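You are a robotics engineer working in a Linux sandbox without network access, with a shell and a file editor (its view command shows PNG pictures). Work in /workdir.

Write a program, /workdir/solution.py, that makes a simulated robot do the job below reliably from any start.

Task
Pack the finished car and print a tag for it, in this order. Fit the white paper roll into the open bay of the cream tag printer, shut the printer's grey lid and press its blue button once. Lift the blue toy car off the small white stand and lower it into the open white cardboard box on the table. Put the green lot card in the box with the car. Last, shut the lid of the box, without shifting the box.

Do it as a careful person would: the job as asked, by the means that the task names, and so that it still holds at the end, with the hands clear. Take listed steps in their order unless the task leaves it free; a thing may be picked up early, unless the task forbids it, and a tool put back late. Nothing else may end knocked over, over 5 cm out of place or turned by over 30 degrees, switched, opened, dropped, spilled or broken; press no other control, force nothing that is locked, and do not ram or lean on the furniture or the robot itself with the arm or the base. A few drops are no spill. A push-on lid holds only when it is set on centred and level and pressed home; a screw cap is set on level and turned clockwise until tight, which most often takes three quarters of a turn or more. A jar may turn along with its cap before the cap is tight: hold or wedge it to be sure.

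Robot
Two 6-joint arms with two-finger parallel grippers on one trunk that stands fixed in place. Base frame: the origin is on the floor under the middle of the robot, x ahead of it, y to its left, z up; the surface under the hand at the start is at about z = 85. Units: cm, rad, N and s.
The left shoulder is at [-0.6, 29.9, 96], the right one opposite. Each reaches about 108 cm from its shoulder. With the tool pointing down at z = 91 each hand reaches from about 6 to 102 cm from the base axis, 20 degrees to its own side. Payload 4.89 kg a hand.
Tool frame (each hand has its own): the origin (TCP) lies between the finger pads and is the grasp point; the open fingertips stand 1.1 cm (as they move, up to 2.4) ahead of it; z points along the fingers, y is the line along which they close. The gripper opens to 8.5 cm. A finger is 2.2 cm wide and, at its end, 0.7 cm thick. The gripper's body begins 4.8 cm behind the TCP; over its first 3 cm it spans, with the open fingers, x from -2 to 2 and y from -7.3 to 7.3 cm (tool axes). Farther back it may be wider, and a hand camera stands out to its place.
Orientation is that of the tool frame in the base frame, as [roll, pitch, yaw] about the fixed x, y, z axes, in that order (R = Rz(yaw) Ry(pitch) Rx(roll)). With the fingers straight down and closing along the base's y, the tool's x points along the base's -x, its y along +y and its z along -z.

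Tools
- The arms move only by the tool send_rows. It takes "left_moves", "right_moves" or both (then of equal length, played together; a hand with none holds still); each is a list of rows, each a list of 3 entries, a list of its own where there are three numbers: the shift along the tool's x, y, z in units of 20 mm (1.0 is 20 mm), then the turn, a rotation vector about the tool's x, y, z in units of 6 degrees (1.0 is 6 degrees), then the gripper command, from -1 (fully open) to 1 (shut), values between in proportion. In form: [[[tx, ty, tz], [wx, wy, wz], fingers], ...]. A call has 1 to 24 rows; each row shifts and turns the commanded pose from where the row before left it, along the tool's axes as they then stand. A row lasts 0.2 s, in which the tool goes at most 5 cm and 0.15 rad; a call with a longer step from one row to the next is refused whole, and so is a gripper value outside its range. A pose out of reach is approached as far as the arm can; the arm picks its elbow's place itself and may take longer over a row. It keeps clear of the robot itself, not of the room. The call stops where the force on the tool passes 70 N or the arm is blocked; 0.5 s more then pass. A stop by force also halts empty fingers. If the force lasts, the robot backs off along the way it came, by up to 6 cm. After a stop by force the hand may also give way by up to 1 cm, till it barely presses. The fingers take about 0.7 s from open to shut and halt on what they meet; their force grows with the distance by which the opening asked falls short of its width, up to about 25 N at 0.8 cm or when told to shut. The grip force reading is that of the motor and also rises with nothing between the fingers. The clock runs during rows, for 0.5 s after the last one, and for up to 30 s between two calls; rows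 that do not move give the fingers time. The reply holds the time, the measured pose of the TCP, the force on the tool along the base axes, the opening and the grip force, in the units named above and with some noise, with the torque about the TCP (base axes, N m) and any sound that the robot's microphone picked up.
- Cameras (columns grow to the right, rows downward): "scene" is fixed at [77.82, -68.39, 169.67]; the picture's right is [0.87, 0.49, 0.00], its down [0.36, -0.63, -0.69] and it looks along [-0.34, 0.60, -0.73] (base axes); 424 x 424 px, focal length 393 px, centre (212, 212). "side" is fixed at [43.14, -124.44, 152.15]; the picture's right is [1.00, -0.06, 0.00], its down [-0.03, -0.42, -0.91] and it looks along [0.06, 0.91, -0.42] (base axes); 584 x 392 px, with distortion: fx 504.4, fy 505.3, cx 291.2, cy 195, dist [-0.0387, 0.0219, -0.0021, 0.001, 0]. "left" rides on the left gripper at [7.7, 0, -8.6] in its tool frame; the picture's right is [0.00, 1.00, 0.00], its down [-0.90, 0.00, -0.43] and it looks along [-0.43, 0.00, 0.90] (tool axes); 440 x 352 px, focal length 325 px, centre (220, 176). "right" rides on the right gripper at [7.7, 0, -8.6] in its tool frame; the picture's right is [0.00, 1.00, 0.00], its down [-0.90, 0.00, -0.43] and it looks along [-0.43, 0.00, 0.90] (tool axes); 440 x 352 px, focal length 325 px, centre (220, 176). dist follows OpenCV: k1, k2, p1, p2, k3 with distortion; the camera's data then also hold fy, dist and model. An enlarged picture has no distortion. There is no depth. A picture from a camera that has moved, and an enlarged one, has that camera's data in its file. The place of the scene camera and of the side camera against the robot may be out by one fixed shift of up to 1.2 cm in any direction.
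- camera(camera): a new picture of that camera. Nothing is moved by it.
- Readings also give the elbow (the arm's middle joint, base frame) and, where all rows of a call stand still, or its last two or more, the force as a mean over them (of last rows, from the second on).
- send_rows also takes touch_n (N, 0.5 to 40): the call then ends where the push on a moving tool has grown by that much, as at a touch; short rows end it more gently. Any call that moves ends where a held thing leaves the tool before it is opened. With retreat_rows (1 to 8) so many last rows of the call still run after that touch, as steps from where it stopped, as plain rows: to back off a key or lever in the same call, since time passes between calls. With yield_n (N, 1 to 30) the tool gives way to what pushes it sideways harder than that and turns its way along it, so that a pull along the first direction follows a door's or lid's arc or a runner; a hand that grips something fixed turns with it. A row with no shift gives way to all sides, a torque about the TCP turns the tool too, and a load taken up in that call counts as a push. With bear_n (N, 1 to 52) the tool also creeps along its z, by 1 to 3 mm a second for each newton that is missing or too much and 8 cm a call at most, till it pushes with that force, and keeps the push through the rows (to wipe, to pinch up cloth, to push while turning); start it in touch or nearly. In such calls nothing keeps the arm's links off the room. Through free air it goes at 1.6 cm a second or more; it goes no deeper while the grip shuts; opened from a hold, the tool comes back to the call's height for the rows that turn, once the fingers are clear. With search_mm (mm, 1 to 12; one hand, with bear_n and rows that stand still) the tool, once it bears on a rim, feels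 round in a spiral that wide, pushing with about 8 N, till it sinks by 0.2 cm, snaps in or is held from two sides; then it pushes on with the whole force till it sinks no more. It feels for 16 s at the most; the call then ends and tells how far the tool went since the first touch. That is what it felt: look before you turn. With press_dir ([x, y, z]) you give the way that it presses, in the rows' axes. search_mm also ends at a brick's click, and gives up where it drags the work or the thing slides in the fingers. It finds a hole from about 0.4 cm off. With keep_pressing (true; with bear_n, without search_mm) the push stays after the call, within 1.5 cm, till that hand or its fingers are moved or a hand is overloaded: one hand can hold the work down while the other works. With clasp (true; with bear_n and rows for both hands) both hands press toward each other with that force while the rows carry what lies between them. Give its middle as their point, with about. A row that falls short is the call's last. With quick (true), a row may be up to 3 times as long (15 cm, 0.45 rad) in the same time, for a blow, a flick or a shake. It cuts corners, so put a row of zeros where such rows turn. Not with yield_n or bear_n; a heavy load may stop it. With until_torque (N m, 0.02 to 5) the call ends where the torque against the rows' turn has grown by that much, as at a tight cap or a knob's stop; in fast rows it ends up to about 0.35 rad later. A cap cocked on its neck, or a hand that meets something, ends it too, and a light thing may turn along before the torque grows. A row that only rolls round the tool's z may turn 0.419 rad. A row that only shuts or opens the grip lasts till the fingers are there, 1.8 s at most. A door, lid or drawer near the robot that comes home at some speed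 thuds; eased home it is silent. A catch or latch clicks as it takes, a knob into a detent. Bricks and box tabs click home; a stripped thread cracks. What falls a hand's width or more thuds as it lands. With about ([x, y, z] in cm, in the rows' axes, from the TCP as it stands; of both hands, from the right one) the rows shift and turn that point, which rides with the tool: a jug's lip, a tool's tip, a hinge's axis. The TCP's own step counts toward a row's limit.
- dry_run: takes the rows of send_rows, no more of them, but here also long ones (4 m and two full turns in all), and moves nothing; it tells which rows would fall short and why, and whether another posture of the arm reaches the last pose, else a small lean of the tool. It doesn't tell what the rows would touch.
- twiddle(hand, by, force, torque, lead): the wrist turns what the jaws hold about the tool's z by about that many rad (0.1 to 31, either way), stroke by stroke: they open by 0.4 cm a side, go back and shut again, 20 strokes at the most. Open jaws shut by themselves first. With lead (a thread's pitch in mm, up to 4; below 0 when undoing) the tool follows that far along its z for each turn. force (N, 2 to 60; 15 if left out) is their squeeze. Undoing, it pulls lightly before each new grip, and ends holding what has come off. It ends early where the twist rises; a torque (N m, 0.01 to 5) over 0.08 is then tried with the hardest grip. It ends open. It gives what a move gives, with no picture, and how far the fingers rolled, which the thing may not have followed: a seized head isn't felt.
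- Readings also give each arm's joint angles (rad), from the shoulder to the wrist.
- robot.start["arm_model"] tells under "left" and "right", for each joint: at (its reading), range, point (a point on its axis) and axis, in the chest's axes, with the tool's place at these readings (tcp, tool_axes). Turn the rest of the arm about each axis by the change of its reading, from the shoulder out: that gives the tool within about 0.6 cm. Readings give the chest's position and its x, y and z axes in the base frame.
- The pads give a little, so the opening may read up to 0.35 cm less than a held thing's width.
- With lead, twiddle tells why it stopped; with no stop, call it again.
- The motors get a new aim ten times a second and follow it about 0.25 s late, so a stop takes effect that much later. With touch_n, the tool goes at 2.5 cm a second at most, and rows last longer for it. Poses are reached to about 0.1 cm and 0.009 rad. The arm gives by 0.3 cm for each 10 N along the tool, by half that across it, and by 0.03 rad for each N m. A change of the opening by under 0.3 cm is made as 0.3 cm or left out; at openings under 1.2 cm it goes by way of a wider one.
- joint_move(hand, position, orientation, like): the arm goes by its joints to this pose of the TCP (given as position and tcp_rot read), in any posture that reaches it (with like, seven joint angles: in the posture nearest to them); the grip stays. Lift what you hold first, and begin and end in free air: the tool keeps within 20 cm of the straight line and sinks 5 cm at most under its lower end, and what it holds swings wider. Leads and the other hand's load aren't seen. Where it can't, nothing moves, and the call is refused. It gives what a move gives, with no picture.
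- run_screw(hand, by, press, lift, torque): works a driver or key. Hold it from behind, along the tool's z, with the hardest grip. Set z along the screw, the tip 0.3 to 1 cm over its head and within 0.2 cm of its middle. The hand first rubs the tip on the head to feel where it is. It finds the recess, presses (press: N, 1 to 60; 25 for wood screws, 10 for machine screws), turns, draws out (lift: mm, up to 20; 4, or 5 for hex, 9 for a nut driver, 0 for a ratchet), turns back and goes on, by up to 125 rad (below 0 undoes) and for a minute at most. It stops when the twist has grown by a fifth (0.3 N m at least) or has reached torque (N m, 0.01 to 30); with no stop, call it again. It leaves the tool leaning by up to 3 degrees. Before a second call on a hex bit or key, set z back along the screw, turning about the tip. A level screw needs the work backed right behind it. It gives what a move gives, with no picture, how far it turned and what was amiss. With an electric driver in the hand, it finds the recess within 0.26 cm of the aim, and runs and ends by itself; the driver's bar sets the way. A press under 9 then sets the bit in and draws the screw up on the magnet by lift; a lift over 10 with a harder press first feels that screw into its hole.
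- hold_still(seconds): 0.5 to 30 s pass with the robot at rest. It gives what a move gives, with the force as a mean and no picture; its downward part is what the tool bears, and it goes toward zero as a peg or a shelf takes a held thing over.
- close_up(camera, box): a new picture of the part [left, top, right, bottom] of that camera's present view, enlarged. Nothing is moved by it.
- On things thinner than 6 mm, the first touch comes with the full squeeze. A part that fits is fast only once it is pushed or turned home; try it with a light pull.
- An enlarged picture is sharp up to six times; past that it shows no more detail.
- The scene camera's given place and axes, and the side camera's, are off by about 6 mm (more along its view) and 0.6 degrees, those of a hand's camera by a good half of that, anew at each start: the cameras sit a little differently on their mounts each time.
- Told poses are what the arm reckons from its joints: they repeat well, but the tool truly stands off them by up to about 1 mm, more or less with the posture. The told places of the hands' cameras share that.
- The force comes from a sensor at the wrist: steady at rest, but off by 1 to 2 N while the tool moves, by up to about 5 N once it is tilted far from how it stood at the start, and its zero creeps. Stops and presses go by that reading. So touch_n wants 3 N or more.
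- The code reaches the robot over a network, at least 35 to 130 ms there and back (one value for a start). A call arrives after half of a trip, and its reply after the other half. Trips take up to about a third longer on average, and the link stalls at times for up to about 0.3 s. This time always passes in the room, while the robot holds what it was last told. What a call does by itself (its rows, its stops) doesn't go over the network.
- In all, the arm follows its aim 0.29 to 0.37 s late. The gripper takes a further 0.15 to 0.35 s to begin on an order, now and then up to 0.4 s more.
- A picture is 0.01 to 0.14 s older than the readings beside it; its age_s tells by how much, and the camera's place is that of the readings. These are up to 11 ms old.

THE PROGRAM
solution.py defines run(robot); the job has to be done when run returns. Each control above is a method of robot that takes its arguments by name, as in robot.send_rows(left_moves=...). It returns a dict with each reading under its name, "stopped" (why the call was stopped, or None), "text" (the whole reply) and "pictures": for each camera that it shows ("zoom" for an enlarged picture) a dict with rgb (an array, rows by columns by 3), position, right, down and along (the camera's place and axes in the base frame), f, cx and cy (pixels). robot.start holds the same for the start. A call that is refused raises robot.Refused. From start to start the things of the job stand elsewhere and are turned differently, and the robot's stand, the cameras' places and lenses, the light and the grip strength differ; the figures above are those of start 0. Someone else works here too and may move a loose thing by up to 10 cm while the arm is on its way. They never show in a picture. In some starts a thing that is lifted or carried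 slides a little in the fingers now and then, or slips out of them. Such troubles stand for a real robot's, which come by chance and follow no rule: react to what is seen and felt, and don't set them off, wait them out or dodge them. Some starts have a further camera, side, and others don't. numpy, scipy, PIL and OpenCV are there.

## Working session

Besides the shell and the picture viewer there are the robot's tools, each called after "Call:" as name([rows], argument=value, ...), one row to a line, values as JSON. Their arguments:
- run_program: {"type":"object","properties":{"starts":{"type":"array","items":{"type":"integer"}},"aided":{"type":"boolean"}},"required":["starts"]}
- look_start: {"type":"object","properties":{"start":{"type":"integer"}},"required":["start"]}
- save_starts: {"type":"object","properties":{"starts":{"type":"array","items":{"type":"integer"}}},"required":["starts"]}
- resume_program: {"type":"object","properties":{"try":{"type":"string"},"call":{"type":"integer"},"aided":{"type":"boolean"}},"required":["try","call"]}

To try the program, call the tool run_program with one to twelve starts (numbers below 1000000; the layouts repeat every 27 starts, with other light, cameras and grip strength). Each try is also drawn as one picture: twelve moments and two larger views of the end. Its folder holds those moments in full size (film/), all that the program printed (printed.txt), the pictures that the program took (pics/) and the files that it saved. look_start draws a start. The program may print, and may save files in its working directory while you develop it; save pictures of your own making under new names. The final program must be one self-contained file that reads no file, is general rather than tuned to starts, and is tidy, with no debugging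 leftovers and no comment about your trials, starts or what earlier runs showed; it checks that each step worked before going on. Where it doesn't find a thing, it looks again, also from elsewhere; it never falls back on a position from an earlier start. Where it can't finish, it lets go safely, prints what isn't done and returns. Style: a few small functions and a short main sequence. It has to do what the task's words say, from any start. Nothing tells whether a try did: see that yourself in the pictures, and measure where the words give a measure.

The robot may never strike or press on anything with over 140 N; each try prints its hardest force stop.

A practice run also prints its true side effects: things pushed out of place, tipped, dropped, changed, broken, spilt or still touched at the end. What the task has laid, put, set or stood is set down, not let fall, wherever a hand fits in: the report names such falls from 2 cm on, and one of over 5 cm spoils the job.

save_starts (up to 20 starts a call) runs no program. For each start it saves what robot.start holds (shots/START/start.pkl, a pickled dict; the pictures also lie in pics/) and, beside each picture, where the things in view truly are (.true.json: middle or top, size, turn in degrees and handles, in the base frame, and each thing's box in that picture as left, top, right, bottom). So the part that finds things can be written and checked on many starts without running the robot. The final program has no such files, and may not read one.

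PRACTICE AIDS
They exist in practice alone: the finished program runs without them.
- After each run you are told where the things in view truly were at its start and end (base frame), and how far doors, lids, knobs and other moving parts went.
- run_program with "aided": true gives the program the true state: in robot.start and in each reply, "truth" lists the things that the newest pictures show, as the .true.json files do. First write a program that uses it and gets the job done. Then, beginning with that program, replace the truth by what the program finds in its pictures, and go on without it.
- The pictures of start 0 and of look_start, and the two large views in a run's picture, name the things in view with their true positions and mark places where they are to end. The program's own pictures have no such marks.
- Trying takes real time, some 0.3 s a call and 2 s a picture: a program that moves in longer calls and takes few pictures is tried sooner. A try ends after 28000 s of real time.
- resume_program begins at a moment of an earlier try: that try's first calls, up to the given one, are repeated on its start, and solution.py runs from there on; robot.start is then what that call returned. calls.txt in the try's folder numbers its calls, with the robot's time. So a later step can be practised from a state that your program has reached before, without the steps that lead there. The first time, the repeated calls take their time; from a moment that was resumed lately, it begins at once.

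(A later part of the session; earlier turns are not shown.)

Call:
run_program(starts=[1,4,8,10,13,17], aided=true)

```text
start 1: the program ran to its end; ended at 655 s after 297 calls; force stops 0; side effects: none; picture: runs/068_start1/film.png
truly, at the start (base frame, cm): tag roll middle [36.9, -9.1, 88.0], turned 146.0 degrees; printer lid middle [89.1, -25.5, 98.4], turned to 80.0 degrees (shut 0.0, open 105.0); print button middle [77.5, -28.9, 93.5], slid to -0.0 (shut 0.0, open 0.3); toy car middle [58.7, 34.2, 91.5], turned -35.0 degrees; toy box middle [37.0, 11.1, 89.3], turned -1.0 degrees; lot card middle [38.9, -37.0, 91.7], turned -90.0 degrees; box lid middle [37.1, 17.7, 99.8], turned to 100.0 degrees (shut 0.0, open 150.0); direction switch middle [61.5, -11.5, 103.9], slid to -0.5 (shut -0.5, open 0.5); bonnet screw middle [56.8, 31.5, 92.3], turned -35.0 degrees; front left wheel middle [58.9, 28.1, 89.7], turned to 0.0 degrees (shut 0.0, open 360.0); front right wheel middle [52.9, 32.3, 89.7], turned to 0.0 degrees (shut 0.0, open 360.0); car roof middle [56.0, 16.4, 85.3], turned -80.0 degrees; car roof middle [59.7, 35.6, 94.1], turned -35.0 degrees; start button middle [61.9, 6.5, 88.7], slid to -0.0 (shut 0.0, open 0.3); roof screw middle [60.1, 36.2, 94.2], turned -35.0 degrees; cordless screwdriver middle [63.5, -11.5, 97.5], turned -90.0 degrees
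truly, at the end (base frame, cm): tag roll middle [84.7, -25.9, 89.3], turned 180.0 degrees; printer lid middle [85.1, -25.5, 93.9], turned to -0.0 degrees (shut 0.0, open 105.0); print button middle [77.5, -28.9, 93.5], slid to -0.0 (shut 0.0, open 0.3); toy car middle [37.0, 10.1, 88.9], turned -92.0 degrees; toy box middle [37.0, 10.8, 89.3], turned -1.0 degrees; lot card middle [37.1, 14.4, 88.8], turned -1.0 degrees; box lid middle [37.0, 10.2, 93.6], turned to -0.0 degrees (shut 0.0, open 150.0); tape measure middle [39.0, -37.0, 88.3], turned -90.0 degrees; bench scale tare button middle [54.9, -54.0, 86.9], slid to -0.0 (shut 0.0, open 0.2); bench scale middle [63.5, -48.5, 85.9], turned -90.0 degrees
truly, parts that move: printer lid turns from 0 (shut) to 105 (open) degrees: 80 at the start, -0 to 80 on the way, -0 at the end; print button slides from 0 (shut) to 3 (open) mm: -0 at the start, -0 to 2.4 on the way, -0 at the end; box lid turns from 0 (shut) to 150 (open) degrees: 100 at the start, -0 to 100.6 on the way, -0 at the end; direction switch slides from -5 (shut) to 5 (open) mm: -5 at the start, -5 to -5 on the way, -5 at the end; front left wheel turns from 0 (shut) to 360 (open) degrees: 0 at the start, 0 to 1.7 on the way, 0.7 at the end; front right wheel turns from 0 (shut) to 360 (open) degrees: 0 at the start, -0.3 to 0 on the way, -0.1 at the end; start button slides from 0 (shut) to 3 (open) mm: -0 at the start, -0 to -0 on the way, -0 at the end; rear right wheel turns from 0 (shut) to 360 (open) degrees: 0 at the start, 0 to 0 on the way, 0 at the end
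147 Trouble: INJECTED drop cardR after 47 at [ 44. -17. 118.]
297 All done.

start 4: the program ran to its end; ended at 864 s after 420 calls; force stops 0; side effects: none; picture: runs/068_start4/film.png
truly, at the start (base frame, cm): tag roll middle [46.9, -21.1, 88.0], turned 140.0 degrees; printer lid middle [89.1, -25.5, 98.4], turned to 80.0 degrees (shut 0.0, open 105.0); print button middle [77.5, -28.9, 93.5], slid to -0.0 (shut 0.0, open 0.3); toy car middle [58.7, 34.2, 91.5], turned -35.0 degrees; toy box middle [48.0, 3.7, 89.3], turned 171.0 degrees; lot card middle [39.0, -37.0, 91.7], turned -90.0 degrees; box lid middle [46.9, -2.8, 99.8], turned to 100.0 degrees (shut 0.0, open 150.0); cordless screwdriver middle [63.5, -11.5, 97.5], turned -90.0 degrees; tape measure middle [39.0, -37.0, 88.3], turned -90.0 degrees; spare wheel middle [59.1, -27.2, 86.0], turned -71.0 degrees; spare wheel middle [55.7, -25.3, 86.0], turned -47.0 degrees; parts tray middle [57.5, -24.5, 86.8], turned -88.0 degrees; spare wheel middle [59.3, -23.1, 86.0], turned -58.0 degrees; spare wheel middle [55.8, -21.5, 86.0], turned -82.0 degrees; bench scale tare button middle [54.9, -54.0, 86.9], slid to -0.0 (shut 0.0, open 0.2); bench scale middle [63.5, -48.5, 85.9], turned -90.0 degrees
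truly, at the end (base frame, cm): tag roll middle [84.7, -25.5, 89.2], turned 180.0 degrees; printer lid middle [85.1, -25.5, 93.9], turned to -0.0 degrees (shut 0.0, open 105.0); print button middle [77.5, -28.9, 93.5], slid to -0.0 (shut 0.0, open 0.3); toy car middle [48.0, 4.1, 88.9], turned -99.0 degrees; toy box middle [48.0, 3.7, 89.3], turned 170.0 degrees; lot card middle [47.2, -0.1, 89.0], turned -9.0 degrees; box lid middle [48.1, 4.2, 93.6], turned to -0.0 degrees (shut 0.0, open 150.0); tape measure middle [39.0, -37.0, 88.3], turned -90.0 degrees; bench scale tare button middle [54.9, -54.0, 86.9], slid to -0.0 (shut 0.0, open 0.2); bench scale middle [63.5, -48.5, 85.9], turned -90.0 degrees
truly, parts that move: printer lid turns from 0 (shut) to 105 (open) degrees: 80 at the start, -0 to 80 on the way, -0 at the end; print button slides from 0 (shut) to 3 (open) mm: -0 at the start, -0 to 2.4 on the way, -0 at the end; box lid turns from 0 (shut) to 150 (open) degrees: 100 at the start, -0 to 100.2 on the way, -0 at the end; bench scale tare button slides from 0 (shut) to 2 (open) mm: -0 at the start, -0 to -0 on the way, -0 at the end; rear right wheel turns from 0 (shut) to 360 (open) degrees: 0 at the start, 0 to 2.5 on the way, 1.2 at the end; front right wheel turns from 0 (shut) to 360 (open) degrees: 0 at the start, 0 to 19.7 on the way, 18.5 at the end; rear left wheel turns from 0 (shut) to 360 (open) degrees: 0 at the start, 0 to 2.9 on the way, 2.3 at the end; front left wheel turns from 0 (shut) to 360 (open) degrees: 0 at the start, 0 to 2.8 on the way, 2 at the end
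40 Trouble: the roll slipped out of the fingers
198 Trouble: INJECTED drop cardR after 45 at [ 47. -19. 118.]
317 Trouble: the card slipped out of the fingers
420 All done.

start 8: the program ran to its end; ended at 618 s after 295 calls; force stops 0; side effects: none; picture: runs/068_start8/film.png
truly, at the start (base frame, cm): tag roll middle [38.3, -10.6, 88.0], turned -14.0 degrees; printer lid middle [89.1, -25.5, 98.4], turned to 80.0 degrees (shut 0.0, open 105.0); print button middle [77.5, -28.9, 93.5], slid to -0.0 (shut 0.0, open 0.3); toy car middle [58.7, 34.2, 91.5], turned -35.0 degrees; toy box middle [34.4, 14.5, 89.3], turned -89.0 degrees; lot card middle [38.9, -37.0, 91.7], turned -90.0 degrees; box lid middle [41.0, 14.6, 99.8], turned to 100.0 degrees (shut 0.0, open 150.0); direction switch middle [61.5, -11.5, 103.9], slid to -0.5 (shut -0.5, open 0.5); cordless screwdriver middle [63.5, -11.5, 97.5], turned -90.0 degrees; bonnet screw middle [56.8, 31.5, 92.3], turned -35.0 degrees; car roof middle [59.7, 35.6, 94.1], turned -35.0 degrees; front right wheel middle [52.9, 32.3, 89.7], turned to 0.0 degrees (shut 0.0, open 360.0); roof screw middle [60.1, 36.2, 94.2], turned -35.0 degrees; front left wheel middle [58.9, 28.1, 89.7], turned to 0.0 degrees (shut 0.0, open 360.0); tape measure middle [39.0, -37.0, 88.3], turned -90.0 degrees; car roof middle [56.0, 16.4, 85.3], turned -80.0 degrees
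truly, at the end (base frame, cm): tag roll middle [84.2, -25.3, 89.3], turned 0.0 degrees; printer lid middle [85.1, -25.5, 93.9], turned to -0.0 degrees (shut 0.0, open 105.0); toy car middle [33.7, 14.5, 88.9], turned 179.0 degrees; toy box middle [34.2, 14.5, 89.3], turned -90.0 degrees; lot card middle [37.9, 14.4, 88.9], turned -91.0 degrees; box lid middle [33.6, 14.5, 93.6], turned to -0.0 degrees (shut 0.0, open 150.0); tape measure middle [39.0, -37.0, 88.3], turned -90.0 degrees; bench scale tare button middle [54.9, -54.0, 86.9], slid to -0.0 (shut 0.0, open 0.2); bench scale middle [63.5, -48.5, 85.9], turned -90.0 degrees
truly, parts that move: printer lid turns from 0 (shut) to 105 (open) degrees: 80 at the start, -0 to 80 on the way, -0 at the end; print button slides from 0 (shut) to 3 (open) mm: -0 at the start, -0 to 2.5 on the way, -0 at the end; box lid turns from 0 (shut) to 150 (open) degrees: 100 at the start, -0 to 100.5 on the way, -0 at the end; direction switch slides from -5 (shut) to 5 (open) mm: -5 at the start, -5 to -5 on the way, -5 at the end; front right wheel turns from 0 (shut) to 360 (open) degrees: 0 at the start, 0 to 0.8 on the way, 0.8 at the end; front left wheel turns from 0 (shut) to 360 (open) degrees: 0 at the start, 0 to 7.1 on the way, 7.1 at the end; rear right wheel turns from 0 (shut) to 360 (open) degrees: 0 at the start, 0 to 0 on the way, 0 at the end; rear left wheel turns from 0 (shut) to 360 (open) degrees: 0 at the start, -1.4 to 0.8 on the way, 0.8 at the end
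152 Trouble: INJECTED drop cardR after 22 at [ 43. -37. 115.]
295 All done.

start 10: the program ran to its end; ended at 579 s after 287 calls; force stops 0; side effects: none; picture: runs/068_start10/film.png
truly, at the start (base frame, cm): tag roll middle [41.0, -30.2, 88.0], turned -112.0 degrees; printer roll bay top [89.4, -30.5, 86.4], turned -90.0 degrees; printer lid middle [94.1, -30.5, 98.4], turned to 80.0 degrees (shut 0.0, open 105.0); print button middle [82.5, -33.9, 93.5], slid to -0.0 (shut 0.0, open 0.3); toy car middle [63.7, 29.2, 91.5], turned -35.0 degrees; toy box middle [41.4, 2.6, 89.3], turned 1.0 degrees; lot card middle [43.9, -42.0, 91.7], turned -90.0 degrees; box lid middle [41.3, 9.2, 99.8], turned to 100.0 degrees (shut 0.0, open 150.0); direction switch middle [66.5, -16.5, 103.9], slid to -0.5 (shut -0.5, open 0.5); tape measure middle [44.0, -42.0, 88.3], turned -90.0 degrees; cordless screwdriver middle [68.5, -16.5, 97.5], turned -90.0 degrees; spare wheel middle [60.7, -30.3, 86.0], turned -47.0 degrees; parts tray middle [62.5, -29.5, 86.8], turned -88.0 degrees; spare wheel middle [64.1, -32.2, 86.0], turned -71.0 degrees; spare wheel middle [60.8, -26.5, 86.0], turned -82.0 degrees; spare wheel middle [64.3, -28.1, 86.0], turned -58.0 degrees
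truly, at the end (base frame, cm): tag roll middle [89.1, -30.7, 89.2], turned 180.0 degrees; printer lid middle [90.1, -30.5, 93.9], turned to -0.0 degrees (shut 0.0, open 105.0); print button middle [82.5, -33.9, 93.5], slid to -0.0 (shut 0.0, open 0.3); toy car middle [41.3, 1.6, 88.9], turned -90.0 degrees; toy box middle [41.4, 2.2, 89.3], turned 0.0 degrees; lot card middle [41.2, 5.8, 88.8], turned 0.0 degrees; box lid middle [41.4, 1.6, 93.6], turned to -0.0 degrees (shut 0.0, open 150.0); tape measure middle [44.0, -42.0, 88.3], turned -90.0 degrees; bench scale tare button middle [59.9, -59.0, 86.9], slid to -0.0 (shut 0.0, open 0.2); bench scale middle [68.5, -53.5, 85.9], turned -90.0 degrees; car roof middle [48.2, 86.1, 93.3], turned -90.0 degrees
truly, parts that move: printer lid turns from 0 (shut) to 105 (open) degrees: 80 at the start, -0 to 80 on the way, -0 at the end; print button slides from 0 (shut) to 3 (open) mm: -0 at the start, -0 to 2.6 on the way, -0 at the end; box lid turns from 0 (shut) to 150 (open) degrees: 100 at the start, -0 to 101 on the way, -0 at the end; direction switch slides from -5 (shut) to 5 (open) mm: -5 at the start, -5 to -5 on the way, -5 at the end; rear left wheel turns from 0 (shut) to 360 (open) degrees: 0 at the start, -0.5 to 0 on the way, -0.2 at the end; front left wheel turns from 0 (shut) to 360 (open) degrees: 0 at the start, 0 to 0.8 on the way, 0.8 at the end; rear right wheel turns from 0 (shut) to 360 (open) degrees: 0 at the start, 0 to 0 on the way, 0 at the end; front right wheel turns from 0 (shut) to 360 (open) degrees: 0 at the start, 0 to 0 on the way, 0 at the end
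148 Trouble: INJECTED drop cardR after 43 at [ 45. -24. 118.]
287 All done.

start 13: the program ran to its end; ended at 636 s after 299 calls; force stops 0; side effects: none; picture: runs/068_start13/film.png
truly, at the start (base frame, cm): tag roll middle [44.2, -6.0, 88.0], turned 7.0 degrees; printer lid middle [89.1, -30.5, 98.4], turned to 80.0 degrees (shut 0.0, open 105.0); print button middle [77.5, -33.9, 93.5], slid to -0.0 (shut 0.0, open 0.3); toy car middle [58.7, 29.2, 91.5], turned -35.0 degrees; toy box middle [38.5, 21.0, 89.3], turned 127.0 degrees; lot card middle [39.0, -42.0, 91.7], turned -90.0 degrees; box lid middle [33.2, 17.1, 99.8], turned to 100.0 degrees (shut 0.0, open 150.0); direction switch middle [61.6, -16.5, 103.9], slid to -0.5 (shut -0.5, open 0.5); cordless screwdriver middle [63.5, -16.5, 97.5], turned -90.0 degrees; bonnet screw middle [56.8, 26.5, 92.3], turned -35.0 degrees; car roof middle [56.0, 11.5, 85.3], turned -80.0 degrees; front right wheel middle [52.9, 27.3, 89.7], turned to 0.0 degrees (shut 0.0, open 360.0); start button middle [61.9, 1.5, 88.7], slid to -0.0 (shut 0.0, open 0.3); car roof middle [59.7, 30.6, 94.1], turned -35.0 degrees; roof screw middle [60.1, 31.2, 94.2], turned -35.0 degrees; stop button middle [61.9, -4.5, 88.7], slid to -0.0 (shut 0.0, open 0.3)
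truly, at the end (base frame, cm): tag roll middle [84.1, -30.5, 89.2], turned 0.0 degrees; printer lid middle [85.1, -30.5, 93.9], turned to -0.0 degrees (shut 0.0, open 105.0); print button middle [77.5, -33.9, 93.5], slid to -0.0 (shut 0.0, open 0.3); toy car middle [39.1, 21.2, 88.9], turned -144.0 degrees; toy box middle [38.6, 21.1, 89.3], turned 127.0 degrees; lot card middle [35.4, 19.1, 89.0], turned 126.0 degrees; box lid middle [39.1, 21.4, 93.6], turned to -0.0 degrees (shut 0.0, open 150.0); tape measure middle [39.0, -42.0, 88.3], turned -90.0 degrees; bench scale tare button middle [54.9, -59.0, 86.9], slid to -0.0 (shut 0.0, open 0.2); bench scale middle [63.5, -53.5, 85.9], turned -90.0 degrees; front right wheel middle [39.1, 27.3, 87.1], turned to -13.9 degrees (shut 0.0, open 360.0); spare wheel middle [55.7, -30.3, 86.0], turned -47.0 degrees; car roof middle [40.1, 19.8, 91.5], turned -144.0 degrees; spare wheel middle [59.1, -32.2, 86.0], turned -71.0 degrees; roof screw middle [40.5, 19.3, 91.6], turned -144.0 degrees
truly, parts that move: printer lid turns from 0 (shut) to 105 (open) degrees: 80 at the start, -0 to 80 on the way, -0 at the end; print button slides from 0 (shut) to 3 (open) mm: -0 at the start, -0 to 2.3 on the way, -0 at the end; box lid turns from 0 (shut) to 150 (open) degrees: 100 at the start, -0 to 100.6 on the way, -0 at the end; direction switch slides from -5 (shut) to 5 (open) mm: -5 at the start, -5 to -5 on the way, -5 at the end; front right wheel turns from 0 (shut) to 360 (open) degrees: 0 at the start, -13.9 to 0 on the way, -13.9 at the end; start button slides from 0 (shut) to 3 (open) mm: -0 at the start, -0 to -0 on the way, -0 at the end; stop button slides from 0 (shut) to 3 (open) mm: -0 at the start, -0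 to -0 on the way, -0 at the end; rear right wheel turns from 0 (shut) to 360 (open) degrees: 0 at the start, -48.7 to 0 on the way, -48.6 at the end
148 Trouble: INJECTED drop cardR after 36 at [ 46. -33. 120.]
299 All done.

start 17: the program ran to its end; ended at 564 s after 285 calls; force stops 0; side effects: none; picture: runs/068_start17/film.png
truly, at the start (base frame, cm): tag roll middle [48.0, -8.7, 88.0], turned 62.0 degrees; printer lid middle [94.1, -25.5, 98.4], turned to 80.0 degrees (shut 0.0, open 105.0); print button middle [82.5, -28.9, 93.5], slid to -0.0 (shut 0.0, open 0.3); toy car middle [63.7, 34.2, 91.5], turned -35.0 degrees; toy box middle [43.7, 9.8, 89.3], turned -6.0 degrees; lot card middle [44.0, -37.0, 91.7], turned -90.0 degrees; box lid middle [44.3, 16.4, 99.8], turned to 100.0 degrees (shut 0.0, open 150.0); tape measure middle [44.0, -37.0, 88.3], turned -90.0 degrees; cordless screwdriver middle [68.5, -11.5, 97.5], turned -90.0 degrees; spare wheel middle [60.7, -25.3, 86.0], turned -47.0 degrees; parts tray middle [62.5, -24.5, 86.8], turned -88.0 degrees; spare wheel middle [60.8, -21.5, 86.0], turned -82.0 degrees; start button middle [66.9, 6.5, 88.7], slid to -0.0 (shut 0.0, open 0.3); bonnet screw middle [61.8, 31.5, 92.3], turned -35.0 degrees; car roof middle [61.0, 16.5, 85.3], turned -80.0 degrees; spare wheel middle [64.1, -27.2, 86.0], turned -71.0 degrees
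truly, at the end (base frame, cm): tag roll middle [89.5, -25.6, 89.3], turned 180.0 degrees; printer lid middle [90.1, -25.5, 93.9], turned to -0.0 degrees (shut 0.0, open 105.0); print button middle [82.5, -28.9, 93.5], slid to -0.0 (shut 0.0, open 0.3); toy car middle [43.9, 9.3, 88.9], turned -96.0 degrees; toy box middle [43.7, 9.7, 89.3], turned -6.0 degrees; lot card middle [44.2, 13.5, 88.9], turned -6.0 degrees; box lid middle [43.6, 9.1, 93.6], turned to -0.0 degrees (shut 0.0, open 150.0); tape measure middle [44.0, -37.0, 88.3], turned -90.0 degrees; bench scale tare button middle [59.9, -54.0, 86.9], slid to -0.0 (shut 0.0, open 0.2); bench scale middle [68.5, -48.5, 85.9], turned -90.0 degrees
truly, parts that move: printer lid turns from 0 (shut) to 105 (open) degrees: 80 at the start, -0 to 80 on the way, -0 at the end; print button slides from 0 (shut) to 3 (open) mm: -0 at the start, -0 to 2.5 on the way, -0 at the end; box lid turns from 0 (shut) to 150 (open) degrees: 100 at the start, -0 to 100.6 on the way, -0 at the end; start button slides from 0 (shut) to 3 (open) mm: -0 at the start, -0 to -0 on the way, -0 at the end; rear right wheel turns from 0 (shut) to 360 (open) degrees: 0 at the start, -0.2 to 0 on the way, -0.1 at the end; front right wheel turns from 0 (shut) to 360 (open) degrees: 0 at the start, -0.1 to 0.1 on the way, 0.1 at the end; direction switch slides from -5 (shut) to 5 (open) mm: -5 at the start, -5 to -5 on the way, -5 at the end; bench scale tare button slides from 0 (shut) to 2 (open) mm: -0 at the start, -0 to -0 on the way, -0 at the end
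148 Trouble: INJECTED drop cardR after 53 at [ 45.  -8. 118.]
285 All done.
```

```bash
cd /workdir && cat dev/build.sh && dev/build.sh final && wc -l solution.py && md5sum solution.py && grep -n "INJECT\|_Spy\|truth" solution.py; cp solution.py old/final069.py; python3 -c "import ast;ast.parse(open('solution.py').read())"; diff old/final059.py solution.py
```

```text
#!/bin/bash
# usage: build.sh [final]
cd /workdir
if [ "$1" = final ]; then cat src/*.py > solution.py; else cat src/*.py dev/tail.py > solution.py; fi
python3 -m py_compile solution.py && wc -l solution.py
1017 solution.py
1017 solution.py
e56e7589975bc64a17e255af3de6c9a9  solution.py
529c529
<         return self.look(point, 32, self.bearing(point) + np.array([aside, aside * 0.6, 0, 50, -50]), 0)
---
>         return self.look(point, 39 if self.load else 32, self.bearing(point) + np.array([aside, aside * 0.6, 0, 50, -50]), 0)
864a865,866
> # The places (y) along the table's front edge at which an arm can lay its fingers along that edge.
> PINCH_SPOTS = {"left": (56, 60), "right": (-19, -24, -29, -34)}
869,870c871
<     pads = card.pose @ side @ shift(along, 1.9, rise) @ turn("x", slope - 90) @ DOWN @ shift(z=-2.4)
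<     grasp = pads @ turn("z", 90 + 90 * hand.sign)
---
>     grasp = card.pose @ side @ shift(along, 1.9, rise) @ turn("x", slope - 90) @ DOWN @ shift(z=-2.4)
877c878
<     hand.take(card, pads @ PINCHED @ shift(x=along), 0)
---
>     hand.take(card, grasp @ PINCHED @ shift(x=along), 0)
885c886
<         return fetch_flat_card(bench, bench.left if middle[1] > 0 else bench.right)
---
>         return fetch_flat_card(bench, bench.left if middle[1] > bench.box.pose[1, 3] else bench.right)
905c906
<         poses, wrist = hand.path(route, 5, route[0]), shift(edge, route[-1][1, 3] - 18 * hand.sign, TABLE)
---
>         poses, wrist = hand.path(route, 5, route[0]), shift(edge, route[-1][1, 3] + 18, TABLE)
911,914c912,916
<     spots = sorted(np.arange(19, 35, 5) * hand.sign, key=lambda spot: abs(spot - y))
<     ways = [[start, *(shift(u - x, v - y) @ start for u, v in (bend, (front, spot))), shift(edge + 2, spot, z) @ turn("z", -12 * hand.sign)]
<             for spot in spots for bend in ((x, y), (x, spot), (front, y))]
<     presses = [shift(x=along) @ turn("z", yaw) @ DOWN @ shift(z=-1.9) for along, yaw in ((4.5, 0), (2, -90), (2, 90), (0, 0))]
---
>     spots = sorted(PINCH_SPOTS[hand.side], key=lambda spot: abs(spot - y))
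>     ways = [[start, *(shift(u - x, v - y) @ start for u, v in (bend, (front, spot))), shift(edge + 2, spot, z) @ turn("z", 12)]
>             for spot in spots for bend in ((front, y), (x, y), (x, spot))]
>     presses = [shift(x=along) @ turn("z", yaw) @ turn("y", -lean) @ DOWN @ shift(z=-1.9)
>                for lean in (0, 25) for along, yaw in ((4.5, 0), (2, -90), (2, 90), (0, 0))]
923c925
<         card.check(hand.look_down(card.pose[:3, 3]))
---
>         card.check(hand.look_down(apply(card.pose, (0, 0, 4))))
937c939
<     """Slides the card out over the table's front edge and pinches it there, reaching outward along the edge."""
---
>     """Slides the card out over the table's front edge and pinches it there, reaching along the edge from the left."""
940c942
<     side = turn("z", 180 * (card.pose[1, 1] * hand.sign > 0))
---
>     side = turn("z", 180 * (card.pose[1, 1] < 0))
```

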